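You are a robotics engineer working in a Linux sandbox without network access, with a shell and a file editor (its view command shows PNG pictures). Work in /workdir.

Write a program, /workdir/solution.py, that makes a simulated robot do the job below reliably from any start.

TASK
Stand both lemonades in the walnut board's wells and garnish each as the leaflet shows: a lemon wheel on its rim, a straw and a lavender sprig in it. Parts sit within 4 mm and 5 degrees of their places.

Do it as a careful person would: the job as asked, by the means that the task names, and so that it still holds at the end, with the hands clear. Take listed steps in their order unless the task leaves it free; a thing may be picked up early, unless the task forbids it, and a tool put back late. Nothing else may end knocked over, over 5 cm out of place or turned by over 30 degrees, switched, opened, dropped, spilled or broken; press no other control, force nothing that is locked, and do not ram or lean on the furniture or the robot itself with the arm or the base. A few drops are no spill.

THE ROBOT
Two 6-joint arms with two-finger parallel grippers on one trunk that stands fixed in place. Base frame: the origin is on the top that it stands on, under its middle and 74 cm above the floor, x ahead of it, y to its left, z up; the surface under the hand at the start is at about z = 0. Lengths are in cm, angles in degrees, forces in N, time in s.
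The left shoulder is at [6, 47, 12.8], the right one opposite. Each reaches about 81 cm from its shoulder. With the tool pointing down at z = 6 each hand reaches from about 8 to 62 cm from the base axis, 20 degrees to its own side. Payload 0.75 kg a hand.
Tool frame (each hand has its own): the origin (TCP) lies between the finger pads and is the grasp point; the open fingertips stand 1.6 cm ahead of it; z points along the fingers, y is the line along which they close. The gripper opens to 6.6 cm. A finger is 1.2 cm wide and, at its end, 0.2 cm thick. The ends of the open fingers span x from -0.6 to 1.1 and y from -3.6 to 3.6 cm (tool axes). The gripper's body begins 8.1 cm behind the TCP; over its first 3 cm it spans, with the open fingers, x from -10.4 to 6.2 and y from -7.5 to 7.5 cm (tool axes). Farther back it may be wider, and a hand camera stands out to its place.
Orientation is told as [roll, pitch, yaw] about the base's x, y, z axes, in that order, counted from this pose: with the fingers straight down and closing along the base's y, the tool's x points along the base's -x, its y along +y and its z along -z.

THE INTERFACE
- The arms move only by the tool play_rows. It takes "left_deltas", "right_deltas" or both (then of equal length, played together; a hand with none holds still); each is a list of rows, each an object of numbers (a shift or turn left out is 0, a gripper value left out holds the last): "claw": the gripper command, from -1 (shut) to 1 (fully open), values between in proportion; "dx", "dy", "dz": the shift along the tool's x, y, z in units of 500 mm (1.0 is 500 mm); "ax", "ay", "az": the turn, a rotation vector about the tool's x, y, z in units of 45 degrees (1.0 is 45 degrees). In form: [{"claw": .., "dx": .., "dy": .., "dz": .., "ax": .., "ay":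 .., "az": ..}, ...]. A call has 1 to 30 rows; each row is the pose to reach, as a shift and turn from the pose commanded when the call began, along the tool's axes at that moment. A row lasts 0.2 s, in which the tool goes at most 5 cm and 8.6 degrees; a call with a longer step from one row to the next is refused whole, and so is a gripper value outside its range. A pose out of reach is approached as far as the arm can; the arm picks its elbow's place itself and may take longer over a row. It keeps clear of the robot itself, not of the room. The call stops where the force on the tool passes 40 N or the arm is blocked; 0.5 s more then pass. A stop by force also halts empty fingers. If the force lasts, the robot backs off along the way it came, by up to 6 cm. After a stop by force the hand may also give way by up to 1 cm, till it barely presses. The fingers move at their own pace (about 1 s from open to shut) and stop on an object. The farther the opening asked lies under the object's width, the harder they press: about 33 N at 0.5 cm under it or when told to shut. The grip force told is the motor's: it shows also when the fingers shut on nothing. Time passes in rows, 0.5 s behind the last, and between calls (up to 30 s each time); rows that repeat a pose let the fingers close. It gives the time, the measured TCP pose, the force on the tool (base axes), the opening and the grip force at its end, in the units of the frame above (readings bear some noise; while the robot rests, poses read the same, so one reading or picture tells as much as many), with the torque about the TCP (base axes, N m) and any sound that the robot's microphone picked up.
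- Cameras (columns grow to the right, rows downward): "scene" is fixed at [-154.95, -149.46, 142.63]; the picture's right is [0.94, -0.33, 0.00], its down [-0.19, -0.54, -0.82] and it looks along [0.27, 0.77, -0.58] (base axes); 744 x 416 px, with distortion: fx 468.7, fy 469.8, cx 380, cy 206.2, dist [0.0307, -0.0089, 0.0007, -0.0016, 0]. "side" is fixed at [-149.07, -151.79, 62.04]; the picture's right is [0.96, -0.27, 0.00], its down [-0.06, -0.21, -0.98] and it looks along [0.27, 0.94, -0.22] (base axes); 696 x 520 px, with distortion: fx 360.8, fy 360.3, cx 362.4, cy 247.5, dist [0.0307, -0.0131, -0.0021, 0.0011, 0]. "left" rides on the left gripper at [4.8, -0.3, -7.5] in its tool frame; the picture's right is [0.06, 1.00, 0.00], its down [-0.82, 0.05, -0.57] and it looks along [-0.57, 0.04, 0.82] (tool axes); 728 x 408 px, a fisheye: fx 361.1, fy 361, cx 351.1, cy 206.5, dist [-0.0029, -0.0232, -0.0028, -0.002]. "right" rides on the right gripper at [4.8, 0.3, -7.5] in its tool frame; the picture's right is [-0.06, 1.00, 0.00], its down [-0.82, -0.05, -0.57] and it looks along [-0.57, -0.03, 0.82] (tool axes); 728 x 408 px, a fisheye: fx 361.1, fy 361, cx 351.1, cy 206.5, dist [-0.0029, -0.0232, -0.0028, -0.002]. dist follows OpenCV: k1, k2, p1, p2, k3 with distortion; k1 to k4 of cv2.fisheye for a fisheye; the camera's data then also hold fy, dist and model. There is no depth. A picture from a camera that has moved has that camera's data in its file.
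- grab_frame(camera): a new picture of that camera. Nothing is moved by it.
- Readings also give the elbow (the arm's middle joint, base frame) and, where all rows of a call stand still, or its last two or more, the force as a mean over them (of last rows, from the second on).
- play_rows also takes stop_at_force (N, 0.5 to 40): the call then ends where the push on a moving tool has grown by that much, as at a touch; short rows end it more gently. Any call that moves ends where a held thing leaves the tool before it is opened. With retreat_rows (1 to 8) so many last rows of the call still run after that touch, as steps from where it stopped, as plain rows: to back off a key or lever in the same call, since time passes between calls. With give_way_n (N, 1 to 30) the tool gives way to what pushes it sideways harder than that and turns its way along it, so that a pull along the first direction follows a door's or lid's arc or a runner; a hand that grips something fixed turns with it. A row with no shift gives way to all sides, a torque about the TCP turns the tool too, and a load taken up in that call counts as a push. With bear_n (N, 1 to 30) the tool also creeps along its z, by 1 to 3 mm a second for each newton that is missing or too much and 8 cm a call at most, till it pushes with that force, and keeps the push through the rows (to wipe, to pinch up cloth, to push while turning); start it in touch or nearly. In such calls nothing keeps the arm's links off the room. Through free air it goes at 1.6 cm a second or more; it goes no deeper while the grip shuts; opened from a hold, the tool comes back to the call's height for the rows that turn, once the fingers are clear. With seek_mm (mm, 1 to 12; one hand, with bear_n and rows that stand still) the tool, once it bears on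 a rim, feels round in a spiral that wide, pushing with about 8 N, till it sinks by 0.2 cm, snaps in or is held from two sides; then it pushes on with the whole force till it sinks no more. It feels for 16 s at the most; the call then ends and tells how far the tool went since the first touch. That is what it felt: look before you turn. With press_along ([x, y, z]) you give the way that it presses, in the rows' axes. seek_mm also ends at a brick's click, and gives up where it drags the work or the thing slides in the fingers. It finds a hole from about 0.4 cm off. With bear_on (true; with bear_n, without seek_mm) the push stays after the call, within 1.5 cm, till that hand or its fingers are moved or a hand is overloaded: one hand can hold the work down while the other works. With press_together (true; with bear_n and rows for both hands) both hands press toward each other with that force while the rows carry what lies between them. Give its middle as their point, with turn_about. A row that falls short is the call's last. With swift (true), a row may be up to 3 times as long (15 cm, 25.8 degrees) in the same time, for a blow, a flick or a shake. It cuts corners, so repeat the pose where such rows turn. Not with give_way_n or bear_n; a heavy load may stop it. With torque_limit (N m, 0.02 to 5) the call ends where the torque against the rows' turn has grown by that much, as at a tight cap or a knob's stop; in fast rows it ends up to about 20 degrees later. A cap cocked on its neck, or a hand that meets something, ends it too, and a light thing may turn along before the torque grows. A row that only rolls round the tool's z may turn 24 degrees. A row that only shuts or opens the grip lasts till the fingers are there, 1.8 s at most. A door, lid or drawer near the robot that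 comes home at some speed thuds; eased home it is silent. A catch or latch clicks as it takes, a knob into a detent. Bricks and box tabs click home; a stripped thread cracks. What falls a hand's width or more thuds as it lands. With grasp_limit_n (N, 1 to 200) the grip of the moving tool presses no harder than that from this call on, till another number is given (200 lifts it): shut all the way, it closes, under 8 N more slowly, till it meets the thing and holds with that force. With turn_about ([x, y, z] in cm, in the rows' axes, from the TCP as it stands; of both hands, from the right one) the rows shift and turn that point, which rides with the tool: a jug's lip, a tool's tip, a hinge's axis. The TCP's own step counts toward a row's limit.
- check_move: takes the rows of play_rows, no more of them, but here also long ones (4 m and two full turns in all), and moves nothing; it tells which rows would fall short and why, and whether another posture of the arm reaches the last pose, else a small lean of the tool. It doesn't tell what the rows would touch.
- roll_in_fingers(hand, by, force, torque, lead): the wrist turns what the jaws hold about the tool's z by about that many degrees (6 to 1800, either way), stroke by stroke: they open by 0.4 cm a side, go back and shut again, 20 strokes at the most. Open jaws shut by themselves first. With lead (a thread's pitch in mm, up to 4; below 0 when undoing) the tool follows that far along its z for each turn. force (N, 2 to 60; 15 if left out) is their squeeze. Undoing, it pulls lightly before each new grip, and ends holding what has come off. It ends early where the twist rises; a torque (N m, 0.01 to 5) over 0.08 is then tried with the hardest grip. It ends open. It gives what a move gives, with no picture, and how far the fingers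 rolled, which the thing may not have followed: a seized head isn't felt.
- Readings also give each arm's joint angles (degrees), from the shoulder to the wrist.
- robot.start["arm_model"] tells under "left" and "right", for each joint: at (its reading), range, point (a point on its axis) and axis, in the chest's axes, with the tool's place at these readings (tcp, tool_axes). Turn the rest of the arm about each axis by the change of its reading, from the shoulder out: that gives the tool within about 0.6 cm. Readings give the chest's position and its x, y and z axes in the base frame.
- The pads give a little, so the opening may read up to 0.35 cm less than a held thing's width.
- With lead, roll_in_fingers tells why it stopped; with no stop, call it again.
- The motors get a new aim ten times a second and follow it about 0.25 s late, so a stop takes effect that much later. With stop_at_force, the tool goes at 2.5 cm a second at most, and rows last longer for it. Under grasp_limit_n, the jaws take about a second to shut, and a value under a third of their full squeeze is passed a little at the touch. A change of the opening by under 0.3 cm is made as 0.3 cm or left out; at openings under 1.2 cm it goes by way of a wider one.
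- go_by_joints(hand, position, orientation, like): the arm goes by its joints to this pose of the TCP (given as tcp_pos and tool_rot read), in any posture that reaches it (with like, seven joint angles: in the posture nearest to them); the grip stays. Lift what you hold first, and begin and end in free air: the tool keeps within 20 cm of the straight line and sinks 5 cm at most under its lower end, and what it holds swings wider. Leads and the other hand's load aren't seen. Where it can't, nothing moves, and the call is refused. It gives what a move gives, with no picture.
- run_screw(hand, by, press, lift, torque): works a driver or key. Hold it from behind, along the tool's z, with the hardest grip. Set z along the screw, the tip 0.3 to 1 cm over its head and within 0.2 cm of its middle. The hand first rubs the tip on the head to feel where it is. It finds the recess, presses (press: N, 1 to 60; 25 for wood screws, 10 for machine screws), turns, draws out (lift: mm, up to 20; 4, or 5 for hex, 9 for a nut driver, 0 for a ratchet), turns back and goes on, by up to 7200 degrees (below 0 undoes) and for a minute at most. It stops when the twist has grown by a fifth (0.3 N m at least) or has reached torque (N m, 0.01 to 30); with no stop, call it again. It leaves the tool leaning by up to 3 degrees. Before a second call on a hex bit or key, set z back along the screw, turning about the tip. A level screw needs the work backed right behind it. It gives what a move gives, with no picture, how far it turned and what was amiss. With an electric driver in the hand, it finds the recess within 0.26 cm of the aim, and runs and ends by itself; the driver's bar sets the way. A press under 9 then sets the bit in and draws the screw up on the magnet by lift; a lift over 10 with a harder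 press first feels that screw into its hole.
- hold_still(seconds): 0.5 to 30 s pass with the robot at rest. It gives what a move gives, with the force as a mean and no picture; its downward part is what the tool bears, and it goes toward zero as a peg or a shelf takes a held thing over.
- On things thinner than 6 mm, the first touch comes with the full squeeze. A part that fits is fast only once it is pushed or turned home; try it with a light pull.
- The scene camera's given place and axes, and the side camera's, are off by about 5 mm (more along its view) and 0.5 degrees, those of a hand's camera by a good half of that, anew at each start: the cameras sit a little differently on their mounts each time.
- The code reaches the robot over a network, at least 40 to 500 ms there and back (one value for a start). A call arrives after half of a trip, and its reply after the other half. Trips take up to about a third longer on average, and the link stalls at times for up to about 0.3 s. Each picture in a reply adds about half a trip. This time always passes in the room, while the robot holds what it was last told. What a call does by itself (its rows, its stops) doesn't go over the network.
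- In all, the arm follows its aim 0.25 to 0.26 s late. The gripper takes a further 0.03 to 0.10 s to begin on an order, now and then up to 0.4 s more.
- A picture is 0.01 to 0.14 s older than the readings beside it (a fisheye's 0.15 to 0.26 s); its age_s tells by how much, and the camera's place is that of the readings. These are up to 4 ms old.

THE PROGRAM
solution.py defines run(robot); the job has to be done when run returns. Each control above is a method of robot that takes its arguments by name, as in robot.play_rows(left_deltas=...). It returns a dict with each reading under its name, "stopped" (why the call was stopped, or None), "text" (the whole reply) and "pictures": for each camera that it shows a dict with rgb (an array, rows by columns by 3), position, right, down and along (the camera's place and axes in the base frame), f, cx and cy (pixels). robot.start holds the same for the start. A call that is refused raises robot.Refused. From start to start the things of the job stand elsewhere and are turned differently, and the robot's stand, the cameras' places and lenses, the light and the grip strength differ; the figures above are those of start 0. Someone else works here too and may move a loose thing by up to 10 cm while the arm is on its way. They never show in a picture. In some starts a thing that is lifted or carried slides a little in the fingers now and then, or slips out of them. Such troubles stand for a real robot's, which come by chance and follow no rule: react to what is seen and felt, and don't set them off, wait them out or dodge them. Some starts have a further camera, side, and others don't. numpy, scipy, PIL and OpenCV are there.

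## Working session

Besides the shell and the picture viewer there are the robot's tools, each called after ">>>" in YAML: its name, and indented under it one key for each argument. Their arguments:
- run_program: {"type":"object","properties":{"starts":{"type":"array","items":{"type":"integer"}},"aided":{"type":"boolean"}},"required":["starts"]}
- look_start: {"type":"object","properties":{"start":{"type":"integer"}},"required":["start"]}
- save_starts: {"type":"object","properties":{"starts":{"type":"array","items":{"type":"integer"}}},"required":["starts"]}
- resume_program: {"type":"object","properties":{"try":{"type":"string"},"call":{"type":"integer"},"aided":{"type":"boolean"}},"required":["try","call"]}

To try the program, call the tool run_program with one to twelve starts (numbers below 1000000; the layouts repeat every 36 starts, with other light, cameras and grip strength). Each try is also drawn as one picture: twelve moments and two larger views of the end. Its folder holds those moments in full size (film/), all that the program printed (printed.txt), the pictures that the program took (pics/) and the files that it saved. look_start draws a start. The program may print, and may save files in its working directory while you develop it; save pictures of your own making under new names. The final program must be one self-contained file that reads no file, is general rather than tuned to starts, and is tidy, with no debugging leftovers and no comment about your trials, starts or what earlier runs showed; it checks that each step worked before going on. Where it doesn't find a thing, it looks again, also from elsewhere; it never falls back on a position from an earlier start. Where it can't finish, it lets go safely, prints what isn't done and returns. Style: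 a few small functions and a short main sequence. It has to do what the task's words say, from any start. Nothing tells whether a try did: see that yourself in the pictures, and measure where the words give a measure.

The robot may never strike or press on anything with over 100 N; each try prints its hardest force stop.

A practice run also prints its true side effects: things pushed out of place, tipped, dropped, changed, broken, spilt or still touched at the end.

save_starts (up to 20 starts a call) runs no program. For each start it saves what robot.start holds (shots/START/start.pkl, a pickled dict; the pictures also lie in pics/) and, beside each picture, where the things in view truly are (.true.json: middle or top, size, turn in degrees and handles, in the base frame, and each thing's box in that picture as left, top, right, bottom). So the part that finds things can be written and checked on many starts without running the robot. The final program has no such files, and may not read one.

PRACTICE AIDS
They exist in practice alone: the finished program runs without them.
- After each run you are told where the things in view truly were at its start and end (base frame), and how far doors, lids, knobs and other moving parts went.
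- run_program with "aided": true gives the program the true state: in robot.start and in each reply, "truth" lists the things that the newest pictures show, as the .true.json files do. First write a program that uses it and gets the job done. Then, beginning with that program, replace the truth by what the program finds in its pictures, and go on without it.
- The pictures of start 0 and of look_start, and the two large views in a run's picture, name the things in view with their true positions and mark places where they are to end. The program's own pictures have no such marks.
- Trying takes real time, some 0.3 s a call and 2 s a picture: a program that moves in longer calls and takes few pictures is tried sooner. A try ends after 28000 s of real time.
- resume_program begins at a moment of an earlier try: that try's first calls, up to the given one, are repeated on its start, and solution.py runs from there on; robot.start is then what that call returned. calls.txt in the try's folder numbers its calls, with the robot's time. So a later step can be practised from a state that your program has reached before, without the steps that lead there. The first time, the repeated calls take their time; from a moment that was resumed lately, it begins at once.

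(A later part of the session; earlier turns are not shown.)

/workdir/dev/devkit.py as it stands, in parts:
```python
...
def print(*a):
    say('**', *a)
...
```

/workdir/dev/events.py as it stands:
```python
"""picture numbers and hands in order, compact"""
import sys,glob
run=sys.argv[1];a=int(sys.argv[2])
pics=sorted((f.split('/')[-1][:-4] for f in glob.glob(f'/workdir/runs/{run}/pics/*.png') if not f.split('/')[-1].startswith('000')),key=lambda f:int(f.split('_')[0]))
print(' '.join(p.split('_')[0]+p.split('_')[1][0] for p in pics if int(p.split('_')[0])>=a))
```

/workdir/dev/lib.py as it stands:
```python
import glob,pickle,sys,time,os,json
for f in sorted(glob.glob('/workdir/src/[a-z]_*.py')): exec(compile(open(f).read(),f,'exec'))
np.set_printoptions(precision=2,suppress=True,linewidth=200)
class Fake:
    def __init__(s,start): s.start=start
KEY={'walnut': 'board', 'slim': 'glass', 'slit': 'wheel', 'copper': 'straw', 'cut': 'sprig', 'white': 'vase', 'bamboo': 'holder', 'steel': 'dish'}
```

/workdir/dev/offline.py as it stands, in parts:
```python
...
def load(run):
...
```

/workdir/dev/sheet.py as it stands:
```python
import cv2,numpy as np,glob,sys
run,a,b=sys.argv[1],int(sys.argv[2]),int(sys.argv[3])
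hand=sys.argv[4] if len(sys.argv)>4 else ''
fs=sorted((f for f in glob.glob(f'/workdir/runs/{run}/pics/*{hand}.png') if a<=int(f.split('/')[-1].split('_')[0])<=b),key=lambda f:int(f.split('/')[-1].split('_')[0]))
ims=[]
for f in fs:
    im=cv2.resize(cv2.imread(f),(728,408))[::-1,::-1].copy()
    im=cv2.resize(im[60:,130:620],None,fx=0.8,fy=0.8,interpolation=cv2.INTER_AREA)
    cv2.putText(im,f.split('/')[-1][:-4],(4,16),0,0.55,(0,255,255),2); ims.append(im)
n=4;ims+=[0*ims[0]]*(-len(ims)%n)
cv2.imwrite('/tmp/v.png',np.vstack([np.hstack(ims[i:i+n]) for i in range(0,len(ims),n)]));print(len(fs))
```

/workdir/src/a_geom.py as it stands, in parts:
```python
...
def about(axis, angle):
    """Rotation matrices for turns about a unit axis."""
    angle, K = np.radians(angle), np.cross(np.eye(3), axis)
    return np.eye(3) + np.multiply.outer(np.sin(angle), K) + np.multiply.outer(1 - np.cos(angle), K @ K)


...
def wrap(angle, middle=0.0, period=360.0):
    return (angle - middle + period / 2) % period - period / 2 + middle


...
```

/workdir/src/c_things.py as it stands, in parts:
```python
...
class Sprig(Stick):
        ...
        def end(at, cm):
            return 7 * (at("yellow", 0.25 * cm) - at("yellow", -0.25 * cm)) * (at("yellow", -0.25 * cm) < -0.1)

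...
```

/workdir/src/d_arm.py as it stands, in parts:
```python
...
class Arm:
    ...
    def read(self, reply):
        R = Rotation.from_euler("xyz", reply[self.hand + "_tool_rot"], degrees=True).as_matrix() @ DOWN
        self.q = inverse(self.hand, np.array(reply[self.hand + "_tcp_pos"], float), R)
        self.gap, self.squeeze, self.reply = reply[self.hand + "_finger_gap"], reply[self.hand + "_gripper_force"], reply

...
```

```bash
cd /workdir && grep -n "SEAT.*-0.6, -\|SPAN *=\|SPAN," old/src_*/c_things.py | cut -c1-170; for f in lab5 lab6 lab7 lab9 lab8; do echo "## $f"; cat dev/$f.py; done; cat dev/t_alpha.py | head -30
```

```text
old/src_0300/c_things.py:232:    SEAT, DROP, LEEWAY = (-0.6, -0.95, 1.2), 0.27, (0.55, 0.55, 1.5)
old/src_0714/c_things.py:203:    SEAT, STAGES = (-0.6, -0.8, 1.25), [(-1.5, -2, 16.5), (0, 0, 15), (0, 0, 1)]
old/src_0900/c_things.py:233:    SEAT, DROP, LEEWAY = (-0.6, -0.95, 1.2), 0.2, (0.55, 0.55, 1.5)
old/src_1315/c_things.py:230:    GRIP, LENGTH, TOUCH, SPAN, FUZZ = 21.6, 23.0, 1.06, 1.6, 0.08
old/src_1315/c_things.py:236:    SEAT, DROP, LEEWAY = (-0.6, -0.95, 1.2), 0.2, (0.55, 0.55, 1.5)
old/src_1430/c_things.py:203:    SEAT, STAGES = (-0.6, -0.8, 1.25), [(-1.5, -2, 16.5), (0, 0, 15), (0, 0, 1)]
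old/src_1900/c_things.py:217:    SEAT, STAGES = (-0.6, -0.8, 1.25), [(-1.5, -2, 16.5), (0, 0, 1.5)]
old/src_2100/c_things.py:215:    HAND, FORCE, GAPS, LIFT, SEAT = "left", 3, (0.7, 1.4), 9.5, (-0.6, -0.73, 1.25)
old/src_2300/c_things.py:218:    SEAT, DROP, LEEWAY = (-0.6, -0.95, 1.25), 0.3, (0.55, 0.55, 1.5)
old/src_B/c_things.py:231:    GRIP, LENGTH, TOUCH, SPAN, FUZZ = 21.6, 23.0, 1.06, 1.6, 0.08
old/src_B/c_things.py:237:    SEAT, DROP, LEEWAY = (-0.6, -0.95, 1.2), 0.2, (0.55, 0.55, 1.5)
old/src_C/c_things.py:236:    GRIP, LENGTH, TOUCH, SPAN, FUZZ = 21.6, 23.0, 1.06, 1.6, 0.08
old/src_C/c_things.py:242:    SEAT, DROP, LEEWAY = (-0.6, -0.95, 1.2), 0.2, (0.55, 0.55, 1.5)
## lab5


def truths(arm, near):
    arm.look(); return true_one('Sprig', near), true_one('Straw', near)


def lab(cell):
    t0 = time.time(); rnd = np.random.default_rng(int(t0))
    arm = next(a for a in cell.arms.values() if a.held); thing = arm.held.carried(*arm.tool); near = thing.place(11.5 * Z)
    well = int(np.argmin([np.linalg.norm(cell.placed[Glass, w].p[:2] - near[:2]) for w in (0, 1)]))
    s, w = truths(arm, near); R0 = thing.R; off = near - s['at']; off[2] = 0; dz = near[2] - s['at'][2]
    u = unit(thing.R[:, 2] * [1, 1, 0]); v = np.cross(Z, u); straw = (w['at'] + off) * [1, 1, 0]
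    for trial in range(60):
        if time.time() - t0 > 600: break
        D, side, drop = DD, rnd.uniform(-SS, SS), DROP_
        foot = straw - D * u + side * v + (2 + dz) * Z; axis = unit(20 * Z + (D - 1.0) * u)
        def pose_at(stage):
            return hand_pose(arm, arm.held, foot + 21.6 * axis + cell.offset(well, stage), swing(R0[:, 2], axis) @ R0)
        low = Sprig.STAGES[-1]; goal = pose_at(drop * Z)
        arm.settle(pose_at(low), .15, tries=2, step=.6)
        arm.settle(goal, np.array([0.09, 0.09, 0.14]), .3, 6, 0.7, run_up(arm, pose_at(low), goal, cell.obstacles(arm)))
        a, w = truths(arm, near); thing = arm.held.carried(*arm.tool); held, arm.held = arm.held, None
        top = w['at'] - a['at'] - 8.2 * thing.R[:, 2]
        for gap in GAPS_: arm.grip(gap)
        b, w2 = truths(arm, near); mv = b['at'] - a['at']
        builtins.print('%2d z %.1f t%d ahead %.2f left %5.2f (%5.2f) -> t%d moved %.1f %.1f straw t%d dyaw %d' % (trial, a['centre'][2], a['tilt'], top @ u, top @ v, -side, b['tilt'], mv @ u, mv @ v, w2['tilt'], b['yaw'] - a['yaw']))
        if b['tilt'] > 5 or w2['tilt'] > 1: break
        arm.grip(0, 3); b, w = truths(arm, near); straw = (w['at'] + off) * [1, 1, 0]
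        foot = thing.place(0 * Z) + (a['at'] + off - thing.place(11.5 * Z)) * .5; foot[2] = b['at'][2] - 11.5
        axis = unit(b['at'] + off - foot); p, R = arm.tool
        held = Sprig(foot + 21.6 * axis + dz * Z, swing(thing.R[:, 2], axis) @ thing.R).seen_from(p, R); mid = held.place(11.5 * Z); head = held.p * [1, 0, 1]
        axis = unit(head - mid); arm.held = Sprig(mid + 10.1 * axis, swing(held.R[:, 2], axis) @ held.R)
DD, SS, DROP_, GAPS_ = 1.7, .05, .2, (1.32, 1.7, 2.1, 3)
## lab6


def truths(arm, near):
    v = arm.look(); return v, true_one('Sprig', near), true_one('Straw', near)


def moved_in(held, hue, centre, before, after):
    points = centre + grid((-1.6, -2), (1.6, 2), 0.01)[..., :1] * Y + grid((-1.6, -2), (1.6, 2), 0.01)[..., 1:] * held.R[:, 2]
    old, new = (view.at(hue, view.pixels(view.tool[0] + points @ view.tool[1].T)) for view in (before, after))
    match = cv2.matchTemplate(np.float32(new), np.float32(old[80:-80, 80:-80]), cv2.TM_CCOEFF_NORMED)
    return (np.array(np.unravel_index(np.argmax(match), match.shape)) - (80, 80)) / 100


def lab(cell):
    arm = next(a for a in cell.arms.values() if a.held); thing = arm.held.carried(*arm.tool); near = thing.place(11.5 * Z)
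    well = int(np.argmin([np.linalg.norm(cell.placed[Glass, w].p[:2] - near[:2]) for w in (0, 1)]))
    Sprig.SEAT, Sprig.TOUCH, Sprig.DROP = (-.6, -1.15, 1.25), 1.08, .2
    seat = cell.seat(Sprig, well); u = unit(seat.R[:, 2] * [1, 1, 0]); v = np.cross(Z, u); low = Sprig.STAGES[-1]
    def pose_at(stage, a=wrap(bearing(u) - arm.pose[3])):
        R0 = about(Z, a) @ thing.R; seat = cell.seat(Sprig, well)
        return hand_pose(arm, arm.held, seat.p + cell.offset(well, stage), swing(R0[:, 2], seat.R[:, 2]) @ R0)
    arm.move(pose_at(low, 0), pose_at(Sprig.STAGES[-2], 0), step=1)
    travel(arm, [pose_at(Sprig.STAGES[0])], cell.obstacles(arm))
    stand_in(cell, arm, well, pose_at)
    ref, s, w = truths(arm, near); held, arm.held = arm.held, None; base = arm.pose; p, R = arm.tool; y = R[:, 1]
    builtins.print('start', s['centre'], s['tilt'], w['centre'], 'call', CTX['n'])
    for shift in (0, .1, .2, .1, 0, -.1, -.2, -.1, 0):
        arm.grip(1.25)
        if 'out' in dir(): arm.move(shifted(base, shift * y), step=.3)
        out = 'shift %5.2f hand %s' % (shift, np.array([u, y, Z]) @ (arm.tool[0] - p))
        for gap in (1.25, 1.7):
            if gap > 1.3: arm.grip(gap)
            view, s, w = truths(arm, near); h = moved_in(held, 'bloom', held.place(20 * Z), ref, view)
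            out += ' | gap %.2f head %s at %5.2f t%d yaw %d' % (arm.gap, h, h[0] + y @ (arm.tool[0] - p), s['tilt'], s['yaw'])
        builtins.print(out)
        if s['tilt'] > 5 or w['tilt'] > 1: break
## lab7


def lab(cell):
    rnd = np.random.default_rng(3)
    arm = next(a for a in cell.arms.values() if a.held)
    arm.move(shifted(arm.pose, 16 * Z - X), step=1); arm.move(shifted(arm.pose, 8 * X + 5 * Y), step=1); arm.move(shifted(arm.pose, -12 * Z), step=1)
    q0 = arm.q.copy(); pose = lambda q: pose_of(arm.hand, *arm.true_tool(q)); log = []
    for trial in range(48):
        sign = rnd.choice([-1, 1], 6); q = q0 + rnd.uniform(-.2, .2, 6)
        arm.move(pose(q - sign * 2.5), step=1); far = arm.q.copy(); arm.move(pose(q), step=.7)
        v = arm.look(); t = [t for t in PICS[-1]['truth'] if 'sprig' in t['name'] and t['centre'][2] > 15]
        log.append(dict(sign=sign, far=far, q=arm.q.copy(), vq=v.q, aim=q, view=_vd(v), true=t, believed=arm.held.carried(*arm.tool).place(11.5 * Z), joints=arm.reply.get('left_joint angles'), cal=arm.calibration, F=arm.reply['left_ft_force']))
    REC.append(dict(tag='play', log=log, views=[]))
## lab9


def _stances(arm, held, thing, spins, way, obstacles, whim=0, _old=stances):
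    if spins is not Sprig.SIDES: return _old(arm, held, thing, spins, way, obstacles, whim)
    out = []
    for dev in (0, 8, 16, 24, 32, 40, 48):
        out += [(c + 0.3 * dev, t) for c, t in _old(arm, held, thing, np.array([270 + dev, 270 - dev]), way, obstacles, whim)]
    return sorted(out, key=lambda x: x[0])[:3]
stances = _stances
Sprig.DROP = 0.2


def across(held, view):
    cells = grid((-1.5, -1.3), (1.5, 1.3), 0.02)
    points = held.place(19.3 * Z) + cells[..., :1] * Y + cells[..., 1:] * held.R[:, 2]
    px = view.pixels(view.tool[0] + points @ view.tool[1].T)
    w = view.at('bloom', px).mean(1); w = np.maximum(w - 0.15, 0)
    pts = held.place(16.9 * Z) + cells[..., :1] * Y + 0.4 * cells[..., 1:] * held.R[:, 2]
    c = view.at('copper', view.pixels(view.tool[0] + pts @ view.tool[1].T)).mean(1) > 0.4
    return w @ cells[:, 0, 0] / w.sum(), (cells[c, 0, 0].min() + cells[c, 0, 0].max()) / 2 if c.any() else np.nan


def lab(cell):
    arm = cell.arms['left']; well = LAB_WELL
    pick(cell, Sprig, well)
    def experiment(cell, arm):
        held, t = arm.held, arm.held.carried(*arm.tool); p0, R0 = arm.tool; pose0 = arm.pose
        reach = cell.placed[Straw, well].place(20 * Z) - t.place(0 * Z)
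        say('dev', wrap(arm.pose[3] - bearing(reach)), 'pose', arm.pose, 'lean', np.degrees(t.R[:2, 2]))
        REC.append(dict(tag='cage', views=[], held=_td(held), log=[]));log = REC[-1]['log']
        arm.held = None
        def see(text):
            v = arm.look(); a, s = across(held, v); c = (arm.tool[0] - p0) @ R0[:, 1]; T = true_one('Sprig', t.place(11 * Z)); S = true_one('Straw', t.place(11 * Z))
            log.append(dict(_vd(v), text=text, t=CTX['t']))
            say(f'{text:8s} gap {arm.gap:.2f} N {arm.reply["left_gripper_force"]:.1f} hand {c:5.2f} head {a:5.2f} abs {a + c:5.2f} straw {s + c:5.2f} | {T["centre"]} t{T["tilt"]} y{T["yaw"]} | {S["centre"]} t{S["tilt"]}')
            return T['tilt']
        see('held')
        arm.grip(1.35); see('first'); arm.call('hold_still', seconds=3); see('later')
        arm.grip(1.75); see('open'); arm.call('hold_still', seconds=3); see('later')
        for c in (0.06, 0.12, 0.18, 0.24, 0.3, 0.2, 0.1, 0, -0.06, -0.12, -0.18, -0.24, -0.3, -0.2, -0.1, 0):
            arm.grip(1.35)
            arm.settle(shifted(pose0, c * R0[:, 1]), 0.04, tries=3, step=0.3); see('snug')
            arm.grip(1.75); see('open'); arm.call('hold_still', seconds=3)
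            if see('later') > 6: break
        arm.held = held
    globals()['let_go'] = experiment
    place(cell, arm, well)
LAB_WELL = 0
## lab8


def extra(cell):
    rnd = np.random.default_rng(int(CTX['t'] * 10)); cell.setbacks.clear()
    while CTX['t'] < LIMIT - 60:
        if not open_parts(cell):
            if len(cell.sound(*KINDS)) < 8 or CTX['t'] > LIMIT - 230: return
            cell.setbacks.clear(); well = int(rnd.integers(2)); cell.verdicts[Sprig, well] = False; say('EXTRA', well)
        kind, well = open_parts(cell)[0]
        trouble = attempt(advance, cell, kind, well)
        if trouble: cell.setbacks[kind, well] += 1; attempt(recover, cell, kind, trouble)
exec(open('/workdir/dev/rec.py').read())
out=[]
for d in sorted(glob.glob(f'/workdir/runs/{sys.argv[1]}')):
    if not os.path.exists(d+'/rec.pkl'): continue
    R=Run(d.split('/')[-1])
    for i,r in enumerate(R.rec):
        if r['tag']!='release' or r['thing'][0]!='Sprig': continue
        t=thing(r['thing']);m=t.place(11.5*Z)
        def trs(k,kind,far=5): return sorted([x for x in (R.pics[k]['truth'] if k<len(R.pics) else None) or [] if KEY.get(x['name'].split()[0])==kind and np.linalg.norm((np.array(x['centre'])-m))<far],key=lambda x:np.linalg.norm(np.array(x['centre'])-m))
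        a=trs(r['k'],'Sprig');w=trs(r['k'],'Straw');z=[x for k in range(r['k']+1,r['k']+5) for x in trs(k,'Sprig')]
        if not a or not z or not w or w[0]['tilt']>1: continue
        pl=[x for x in R.rec[:i] if x['tag']=='plumb'][-1];g=pl['gauge']
        views=[R.view(v) for v in pl['raw']];owns=[R.view(v) for v in pl['own']];stick=thing(pl['stick']);board=thing(pl['board']);own=owns[0]
        S={tuple(x['centre']):x for v in pl['raw'] for x in trs(v['k'],'Straw',16) if x['tilt']==0}
        S=sorted({round(c[1]/3):c for c in S}.values(),key=lambda c:np.linalg.norm(c-m));S=[c for j,c in enumerate(S) if j==0 or np.linalg.norm(np.array(c)-S[0])>3][:2]
        straws=[Straw(g[1]@c+g[2]+8.3*Z,np.eye(3)) for c in S]
        held=stick.seen_from(*own.tool);n=len(views)
        views=[v.moved(np.r_[0,0,0,turned_by(own.tool[1]@o.tool[1].T)]*0) for v,o in zip(views,owns)]
        fit=measure(views,[stick.bare(),board]+straws,[spread(.35,.6)]*n+[spread(.2,1),FIXED]+[spread((.2,.2,.1),0)]*len(straws),(.6,.4,.25,.12))
        vs=fit.views
        fit=measure(vs,fit.things[:1]+fit.things[2:],[spread(.1,.3)]*n+[spread(.1,1)]+[spread(.1,0)]*len(straws),(.3,.15,.08,.05))
        new=Sprig(fit.things[0].p,fit.things[0].R);old=thing(pl['out'][0]);sd=np.sqrt(np.diag(fit.covariance))[6*n+3:6*n+5]
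        ta=[x for x in R.pics[pl['raw'][0]['k']]['truth'] if 'sprig' in x['name'] and np.linalg.norm(g[1]@x['centre']+g[2]-old.place(11.5*Z))<2]
        rel=new.seen_from(*own.tool).carried(*r['tool']);straw=fit.things[1]
        v=R.view(dict(pl['own'][0],k=r['k'],tool=r['tool'],p=r['tool'][0]+r['tool'][1]@own.tool[1].T@(own.p-own.tool[0]),R=r['tool'][1]@own.tool[1].T@own.R))
        f2=measure([v],[straw],[FIXED,spread(.3,0)],(.5,.25,.1,.05))
        out.append(dict(n=d.split('start')[-1],i=i,hand=r['hand'],old=_t if 0 else (old.p,old.R),new=(new.p,new.R),sd=sd,tp=ta[0]['tilt'] if ta else -1,rel0=(t.p,t.R),rel=(rel.p,rel.R),straw=straw.p,straw2=f2.things[0].p,hits2=f2.hits.sum(),tool=r['tool'],eye=v.p,own=own.tool,a=a[0],w=w[0],z=z[0],ns=len(straws),drift=[turned_by(own.tool[1]@o.tool[1].T) for o in owns]))
        print(out[-1]['n'],np.degrees(old.R[:2,2]),np.degrees(new.R[:2,2]),'%.2f %.2f'%(angle_between(old.R[:,2],Z),angle_between(new.R[:,2],Z)),out[-1]['tp'],sd,len(straws),flush=True)
pickle.dump(out,open('/tmp/alpha.pkl','wb'))
```

```bash
cd /workdir && ls runs/*/rec.pkl | sed 's/runs\///;s/_start.*//' | uniq -c | tr '\n' ' '; echo; cat dev/rec.py | head -30; timeout 500 python3 dev/t_lean.py '0[34]*' 2>&1 | cut -c1-130 > /tmp/lean.txt; wc -l /tmp/lean.txt
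```

```text
      1 008       1 009       1 011       1 012       1 013       1 014       2 015       1 016       7 021       4 024       4 025       8 026      10 028       1 029      12 030       1 031       1 032       1 033       1 034       1 035       1 036       1 037       1 038       1 039       1 040       1 041       1 042      12 043       1 044      12 045       2 046       2 047 
exec(open('/workdir/dev/lib.py').read())
exec(open('/workdir/dev/sheet.py').read().split("if __name__")[0])
import re
KEY={k:v.capitalize() if v in('board','glass','wheel','straw','sprig') else v for k,v in KEY.items()}
MID=dict(Board=.85,Glass=7.5,Wheel=0,Straw=10,Sprig=11.5)
def thing(d): return globals()[d[0]](d[1],d[2])
class Run:
    def __init__(s,name):
        s.dir=glob.glob(f'/workdir/runs/{name}')[0];d=pickle.load(open(s.dir+'/rec.pkl','rb'));s.rec,s.pics,s.ready,s.d=d['rec'],d['pics'],d['ready'],d
        s.files=sorted((f for f in glob.glob(s.dir+'/pics/*.png') if not f.split('/')[-1].startswith('000_')),key=lambda f:int(f.split('/')[-1].split('_')[0]))[-len(s.pics):]
    def picture(s,k): return dict(s.pics[k],rgb=cv2.imread(s.files[k])[...,::-1].copy())
    def view(s,d):
        p,R=d['tool'];v=View(s.picture(d['k']),d['tool'],(R.T@(d['p']-p),R.T@d['R']),d['gap']);v.k=d['k'];return v
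    def case(s,i):
        r=s.rec[i];return [s.view(d) for d in r['views']],[thing(t) for t in r['things']],r['spreads']
    def truth(s,i,name,near):
        r=s.rec[i];g=r['gauge'];T=[t for d in sorted(r['views'],key=lambda d:-d['k'])[:3] for t in s.pics[d['k']]['truth'] or [] if KEY.get(t['name'].split()[0])==name]
        if not T: return None
        t=min(T,key=lambda t:np.linalg.norm(g[1]@t['centre']+g[2]-near).round(0));return np.r_[g[1]@t['centre']+g[2],t['yaw']+g[0],t['tilt']]
def draw(view,curves,zoom=3,box=None,size=None,flip=True,gain=1.0,text=''):
    """curves: list of (points, colour)"""
    px=[view.pixels(np.asarray(c[0]).reshape(-1,3)) for c in curves]
    if box is None:
        allp=np.vstack(px); c=(allp.min(0)+allp.max(0))/2
        if size is None: size=(200,140)
        box=(c-np.array(size)/2).round().astype(int).tolist()+list(size)
    x,y,w,h=box
    M=np.array([[zoom,0,-x*zoom],[0,zoom,-y*zoom]],float)
    im=cv2.warpAffine(np.clip(view.picture['rgb'][...,::-1]*gain,0,255).astype(np.uint8),M,(int(w*zoom),int(h*zoom)),flags=cv2.INTER_CUBIC)
    for p,c in zip(px,curves):
7 /tmp/lean.txt
```

```bash
cd /workdir && cat > dev/t_sep.py <<'E'
exec(open('/workdir/dev/lib.py').read())
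rows=[]
for f in sorted(glob.glob('/workdir/runs/0[234]*/rec.pkl')):
    d=pickle.load(open(f,'rb'));P=d['pics']
    bs=[t for p in P for t in p['truth'] or [] if 'board' in t['name']]
    if not bs: continue
    b=bs[-1];B=about(Z,wrap(b['yaw'],90,180))
    def loc(t,side):
        v=(np.array(t['centre'])-np.r_[b['centre'][:2],0])@B;return np.array([v[0]*side-6,-v[1],v[2]])
    def get(k,kind,side):
        for t in P[k]['truth'] or []:
            if KEY.get(t['name'].split()[0])==kind:
                v=loc(t,side)
                if np.hypot(*v[:2])<3.8 and v[2]<14.2: return v,t['tilt'],t['yaw']
    for r in d['rec']:
        if r['tag']!='release' or r['thing'][0]!='Sprig': continue
        p,R=r['thing'][1:];side=np.sign(((p-np.r_[b['centre'][:2],0])@B)[0]);k=r['k']
        if abs(((p-np.r_[b['centre'][:2],0])@B)[1])>4: continue
        k0=k-2 if 'run' and int(f.split('/')[-2][:3])>=43 else k
        a=get(k0,'sprig',side);w=[x for j in range(k0,max(k0-14,0),-1) for x in [get(j,'straw',side)] if x]
        z=[(get(j,'sprig',side),get(j,'straw',side)) for j in range(k+1,min(k+6,len(P)))];z=[x for x in z if x[0] and x[1]]
        if not a or not w or not z: continue
        w=w[0];z=z[-1];st=[v for (n,ww),v in r['placed'].items() if n=='Straw' and np.linalg.norm(v[1][:2]-p[:2])<4]
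        lean=np.degrees(R[:2,2])@B[:2,:2]*[side,-1]
        rows.append((f.split('/')[-2],side,r['hand'][0],(w[0]-a[0])[:2],a[1],lean,w[1],(z[1][0]-z[0][0])[:2],z[0][1],z[1][1]))
for x in rows: print(x[0][:3],x[0][9:],int(x[1]),x[2],'sep',x[3],'t',x[4],'lean',x[5].round(1),'st',x[6],'-> sep',x[7],'t',x[8],'straw t',x[9])
E
python3 dev/t_sep.py > /tmp/sep.txt; wc -l /tmp/sep.txt; grep -c "straw t [1-9]" /tmp/sep.txt; grep "^04[357]\|^030" /tmp/sep.txt
```

```text
0 /tmp/sep.txt
0Traceback (most recent call last):
  File "/workdir/dev/t_sep.py", line 23, in <module>
    w=w[0];z=z[-1];st=[v for (n,ww),v in r['placed'].items() if n=='Straw' and np.linalg.norm(v[1][:2]-p[:2])<4]
                                         ~^^^^^^^^^^
KeyError: 'placed'
```

```bash
cd /workdir && sed -i "s/;st=\[v for (n,ww).*$//" dev/t_sep.py && python3 dev/t_sep.py > /tmp/sep.txt; wc -l /tmp/sep.txt; grep -c "straw t [1-9]" /tmp/sep.txt; grep "^04[357]" /tmp/sep.txt | tr -s ' '
```

```text
125 /tmp/sep.txt
4
045 1 -1 l sep [-0.3 1.3] t 2 lean [-0.7 2. ] st 0 -> sep [-1.3 -1. ] t 15 straw t 0
045 1 -1 r sep [-0.3 1.2] t 2 lean [-0.3 1.9] st 0 -> sep [-0.3 1.2] t 2 straw t 0
045 1 -1 r sep [-0.2 1.3] t 2 lean [-0.2 1.9] st 0 -> sep [-0.2 1.2] t 2 straw t 0
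045 15 -1 l sep [0.31 1.47] t 3 lean [0. 2.] st 0 -> sep [0.31 1.47] t 4 straw t 0
045 15 1 l sep [-0.31 1.47] t 4 lean [-0.1 1.9] st 0 -> sep [-0.31 1.47] t 4 straw t 0
045 19 -1 l sep [0.21 1.49] t 3 lean [0. 1.8] st 0 -> sep [0.21 1.49] t 3 straw t 0
045 19 1 l sep [-0.01 1.02] t 1 lean [0.2 2.1] st 0 -> sep [-0.03 1.12] t 1 straw t 0
045 20 -1 l sep [-0.2 1.42] t 2 lean [-0.1 1.5] st 0 -> sep [-0.31 1.32] t 2 straw t 0
045 20 1 l sep [0.1 1.41] t 2 lean [0.2 2.3] st 0 -> sep [0.01 1.3 ] t 3 straw t 0
045 20 -1 r sep [-0.02 1.2 ] t 1 lean [-0. 1.4] st 0 -> sep [-0.12 1.21] t 1 straw t 0
045 26 -1 l sep [0.04 1.48] t 2 lean [0. 2.2] st 0 -> sep [-0.01 1.39] t 3 straw t 0
045 26 1 r sep [-0.67 2.16] t 0 lean [-0.3 0.5] st 6 -> sep [-0.78 -0.45] t 14 straw t 6
045 30 -1 l sep [-0.31 1.3 ] t 2 lean [-0.2 1.9] st 0 -> sep [-0.31 1.3 ] t 2 straw t 0
045 30 1 r sep [-0.29 1.27] t 1 lean [-0.5 1.5] st 0 -> sep [-1.23 -0.9 ] t 14 straw t 5
045 31 -1 l sep [-0.07 1.41] t 3 lean [-0.3 2.3] st 0 -> sep [-0.17 1.39] t 3 straw t 0
045 31 1 l sep [-0.34 1.39] t 2 lean [-0.2 2. ] st 0 -> sep [-0.26 1.27] t 2 straw t 0
045 31 1 l sep [-0.38 1.7 ] t 4 lean [0.1 1.7] st 0 -> sep [-0.3 1.59] t 4 straw t 0
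045 32 -1 l sep [0.04 1.49] t 2 lean [-0.1 2.5] st 0 -> sep [-0.05 1.46] t 3 straw t 0
045 32 1 l sep [-0.26 1.45] t 2 lean [0.1 1.1] st 0 -> sep [-0.26 1.45] t 3 straw t 0
045 32 1 l sep [-0.17 1.42] t 2 lean [0.1 1.5] st 0 -> sep [-0.2 1.33] t 2 straw t 0
045 32 1 l sep [0.02 1.36] t 2 lean [0.1 1.2] st 0 -> sep [-0.1 1.3] t 2 straw t 0
045 34 -1 l sep [0.06 1.2 ] t 2 lean [0. 2.1] st 0 -> sep [0.06 1.2 ] t 2 straw t 0
045 34 1 l sep [-0.15 1.41] t 2 lean [0. 2.3] st 0 -> sep [-0.05 1.4 ] t 3 straw t 0
045 34 -1 r sep [-0.15 1.3 ] t 3 lean [0.1 1.7] st 0 -> sep [-0.15 1.3 ] t 2 straw t 0
045 5 -1 l sep [0.1 1.43] t 3 lean [-0.1 2.4] st 0 -> sep [0.07 1.33] t 3 straw t 0
045 5 1 l sep [0.03 1.36] t 2 lean [0.2 2.3] st 0 -> sep [0.12 1.39] t 2 straw t 0
045 5 -1 r sep [-0.12 1.39] t 3 lean [-0.1 2.8] st 0 -> sep [-0.03 1.36] t 3 straw t 0
045 5 1 r sep [0.31 1.44] t 3 lean [0.3 2.4] st 0 -> sep [0.22 1.42] t 3 straw t 0
045 7 -1 r sep [-0.1 1.36] t 2 lean [0.2 1.7] st 0 -> sep [-0.1 1.36] t 2 straw t 0
045 8 -1 l sep [0.18 1.44] t 2 lean [0.3 2.1] st 0 -> sep [0.14 1.35] t 3 straw t 0
045 8 1 l sep [-0.13 1.58] t 3 lean [0.2 2.6] st 0 -> sep [-0.09 1.48] t 4 straw t 0
```

```bash
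cd /workdir && for s in 37 41 43 44 51 55 56 62 66 67 68 70; do python3 - $s <<'E'
import sys,glob,re
run='093_start'+sys.argv[1]
pics=sorted((f.split('/')[-1][:-4] for f in glob.glob(f'/workdir/runs/{run}/pics/*.png') if not f.split('/')[-1].startswith('000')),key=lambda f:int(f.split('_')[0]))
n=[int(p.split('_')[0]) for p in pics];h=''.join(p.split('_')[1][0] for p in pics)
out=[]
for m in re.finditer(r'(lr){6}r*|(rl){6}l*',h):
    s=m.group();tail=len(s)-12
    if n[m.start()]>540: out.append(f'{n[m.start()]}-{n[m.end()-1]}:{s[1]}{tail}')
print(sys.argv[1],' '.join(out))
E
done
```

```text
37 659-706:l0 759-805:l0 857-905:r0 969-1011:r0 1127-1171:l0
41 576-620:l0 677-721:l0 777-821:r0 884-928:r0
43 602-649:l0 703-747:l0 816-864:l0 918-964:r0 1068-1110:l0 1169-1215:r0
44 608-652:l0 708-756:l0 812-853:r0 932-976:r0
51 622-666:l0 719-764:l0 818-861:r0 960-1002:l0 1064-1107:r0
55 567-610:l0 665-708:l0 762-805:r0 864-905:r0 1018-1059:r0 1186-1225:l0
56 593-641:l0 696-743:l0 797-838:r0 903-948:r0 1053-1096:r0 1196-1239:r0
62 598-646:l0 701-747:l0 905-946:r0 1008-1052:r0
66 596-640:l0 693-740:l0 812-856:l0 911-953:r0 1020-1064:r0
67 602-648:l0 700-743:l0 797-840:r0 906-949:r0 1051-1094:l0
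68 592-636:l0 691-738:l0 792-836:r0 934-980:l2 990-1045:l2 1063-1106:l0 1165-1205:r0
70 598-643:l0 698-744:l0 799-843:r0 943-989:l2 1004-1059:l2 1075-1116:l0 1177-1221:r0
```

```bash
cd /workdir && python3 dev/events.py 093_start68 1130; python3 dev/sheet.py 093_start68 1195 1300
```

```text
1131l 1136l 1140l 1142r 1149l 1153l 1158l 1162l 1165l 1175r 1177l 1181r 1183l 1187r 1189l 1193r 1195l 1199r 1201l 1205r 1207l 1224l 1227l 1230l 1237r 1241r 1245r 1247l 1251r 1255r 1259r 1263r 1267r 1271r 1273l 1277l 1282l 1286l 1288r
23
```

View /tmp/v.png

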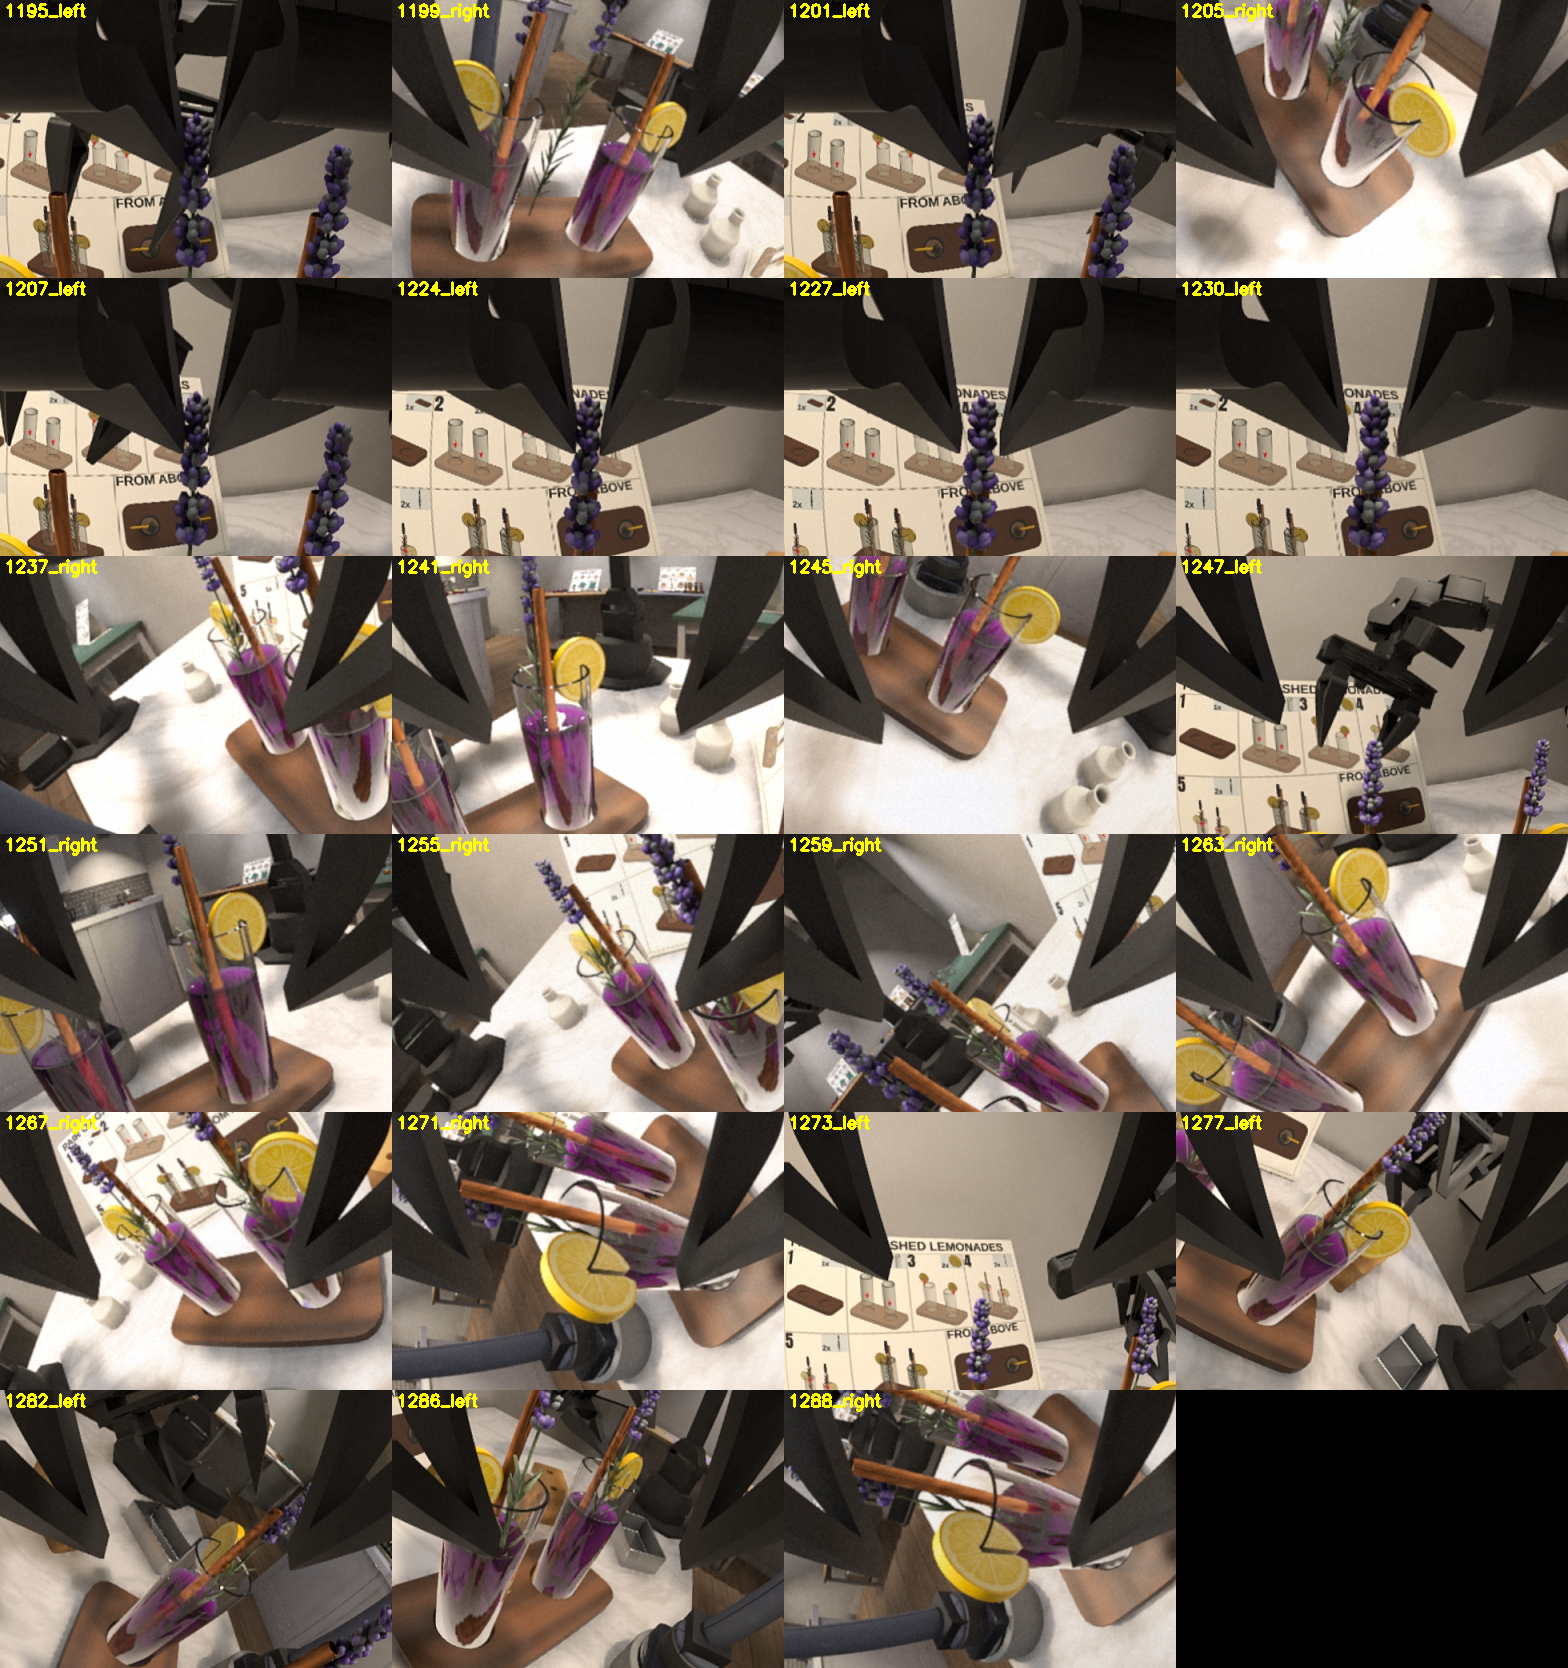

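```bash
cd /workdir && f=runs/045_start15/out.txt; grep -n "ADVANCE Sprig 1" $f | head -3; awk '/ADVANCE Sprig 1/{c++} c>=2 && c<=4' $f | cut -c1-260 | head -50
```

```text
169: 733  1296 p159 ADVANCE Sprig 1 {}
179: 759  1340 p164 ADVANCE Sprig 1 {}
 759  1340 p164 ADVANCE Sprig 1 {}
 759  1340 p164  PLACE
 762  1347 p164    settle 1 [0.1  0.17 0.07] [-0.01  0.11  0.04] F [0.0, 1.6, -0.8]
 800  1401 p176   compare #56 Sprig at [15.7  -4.37 14.32] tilt 2.89 | err [-0.04  0.16  0.22] true tilt 2 | q 22:58/30:70/41:56/43:70/48:70/53:66/14:30 95:157/63:145/70:138/89:145/60:141/83:161/0:0 58:124/71:122/42:111/60:124/50:115/42:119/0:0 69:79/43:65/30:
 800  1401 p176   plumb #57 Sprig at [15.75 -4.44 14.14] tilt 2.20 | err [0.   0.1  0.04] true tilt 2 coarse [2.79 0.67] fine [2.16 0.45] sd [0.08 0.11 0.11] q 39:103/11:103/55:103/57:103/66:103/55:103 [[19, 56, 53, 0, 41, 57], [84, 41, 64, 73, 72, 41]]
 805  1418 p176    settle 1 [-0.03 -0.09 -0.1 ] [ 0.22 -0.11 -0.19] F [-0.1, -3.9, 1.2]
 806  1424 p176    settle 1 [ 0.14 -0.04  0.08] [-0.18 -0.02 -0.1 ] F [0.6, -0.9, -0.2]
 818  1445 p179   BALANCE [ 0.02 -0.11] moved 0.02 gaps 1.32 1.72 pics 177 178 believed-true [ 0.18 -0.16  0.26] true z 13.5 tilt 4 | believed-true [ 0.18 -0.16  0.26] true z 13.5 tilt 4
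 818  1445 p179   risks [1.8, 2.2, 1.6, 0.7, 0.7]
 818  1445 p179   RELEASE Sprig left lean [1.94 0.4 ] believed-true [ 0.18 -0.16  0.26] true z 13.5 tilt 4
 819  1449 p179   grip 3.0 left [ 16.64  -8.91  24.9  -35.36  60.72  -2.74] F [0.0, -2.2, 0.8] gap 3.02 N 0.1
 821  1454 p179 ADVANCE Straw 1 {}
 821  1454 p179  INSPECT
 835  1475 p183   compare #60 Straw at [18.2  -9.49 12.15] tilt 0.40 | err [ 0.07 -0.05  0.15] true tilt 0 | q 69:96/75:96/41:96/13:28 54:88/71:145/40:120/0:0 50:119/43:124/36:111/0:0 45:70/52:79/49:79/0:0 sd 0.05 0.25
 835  1475 p183   in_place Straw 1 YES [ 0.01 -0.13  0.14]
 835  1475 p183   compare #61 Sprig at [16.79 -9.45 13.68] tilt 3.45 | err [ 0.16 -0.01  0.18] true tilt 4 | q 24:70/5:64/59:67/11:23 54:88/72:146/40:120/0:0 50:119/44:124/37:111/0:0 45:70/54:79/51:79/0:0 66:96/73:96/39:96/14:29 sd 0.06 0.46
 835  1475 p183   in_place Sprig 1 YES [ 0.23 -0.03  0.19]
 835  1475 p183 ADVANCE Sprig 0 {}
 835  1475 p183  PICK
 847  1502 p185   sight #62 Sprig at [ 8.46 19.16 11.22] tilt 23.53 | err [0.15 0.07 0.02] true tilt 24 | q 55:70/62:70 sd 0.14 2.62
 852  1512 p186   sight #63 Sprig at [ 8.47 19.23 11.12] tilt 23.46 | err [ 0.16  0.15 -0.08] true tilt 24 | q 20:28/57:70/65:70 sd 0.10 2.58
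 853  1514 p186    settle 1 [-0.11  0.01 -0.18] [0.21 0.09 0.23] F [-0.6, -0.4, -0.9]
 855  1516 p187   sight #64 Sprig at [ 8.44 19.19 11.11] tilt 23.40 | err [ 0.13  0.1  -0.09] true tilt 24 | q 19:31/20:28/57:70/64:70 sd 0.09 2.57
 856  1518 p187    settle 1 [-0.   -0.04  0.09] [ 0.07 -0.11 -0.3 ] F [0.1, 0.5, 0.0]
 858  1519 p188   sight #65 Sprig at [ 8.48 19.21 11.  ] tilt 23.44 | err [ 0.17  0.12 -0.2 ] true tilt 24 | q 21:30/17:31/19:28/55:70/63:70 sd 0.08 2.52
 859  1521 p188    settle 1 [-0.04  0.08  0.05] [ 0.03 -0.05  0.2 ] F [-0.4, 0.7, -0.3]
 860  1524 p188 !! play_rows ['stopped in row 6 (left hand): the held thing left the tool; the commanded pose is now the measured one']
 860  1524 p188   grip 0 left [   6.65   15.75   21.45 -103.16   25.12    6.9 ] F [-0.8, 1.3, -1.1] gap 1.24 N 0.0
 862  1529 p188 ** the fingers have missed the lavender sprig
 862  1529 p188  RECOVER
 862  1529 p188  SEARCH
 864  1530 p188  FIND_BOARD
 868  1537 p189  SURVEY
 884  1560 p193 ADVANCE Sprig 0 {}
 884  1560 p193  PICK
 894  1580 p195   sight #66 Sprig at [ 8.25 19.11 11.34] tilt 23.78 | err [-0.06  0.02  0.24] true tilt 24 | q 45:60/52:57 sd 0.15 2.59
 899  1588 p196   sight #67 Sprig at [ 8.32 19.26 11.27] tilt 23.49 | err [0.01 0.18 0.17] true tilt 24 | q 20:29/43:60/53:57 sd 0.11 2.58
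 900  1590 p196    settle 1 [ 0.09 -0.12  0.22] [-0.07 -0.1   0.23] F [0.5, 0.2, 0.3]
 902  1592 p197   sight #68 Sprig at [ 8.33 19.27 11.21] tilt 23.62 | err [0.02 0.18 0.11] true tilt 24 | q 25:29/20:28/46:60/53:58 sd 0.11 2.56
 903  1594 p197    settle 1 [-0.05  0.07 -0.19] [ 0.25 -0.05 -0.04] F [-0.6, -0.6, 0.3]
 905  1595 p198   sight #69 Sprig at [ 8.29 19.27 11.2 ] tilt 23.73 | err [-0.02  0.18  0.1 ] true tilt 24 | q 21:32/21:29/21:28/46:60/51:58 sd 0.11 2.55
 907  1598 p198    settle 2 [-0.02 -0.01 -0.06] [-0.2  -0.03  0.16] F [1.4, 1.4, -1.9]
 908  1601 p198 !! play_rows ['stopped in row 6 (left hand): the held thing left the tool; the commanded pose is now the measured one']
 908  1601 p198   grip 0 left [  6.39  15.7   21.51 -95.46  26.23  11.78] F [0.5, -0.1, 0.4] gap 1.23 N 0.1
 910  1606 p198 ** the fingers have missed the lavender sprig
 910  1606 p198  RECOVER
 910  1606 p198  SEARCH
 912  1608 p198  FIND_BOARD
 916  1613 p199  SURVEY
 928  1629 p202 ADVANCE Sprig 0 {}
```

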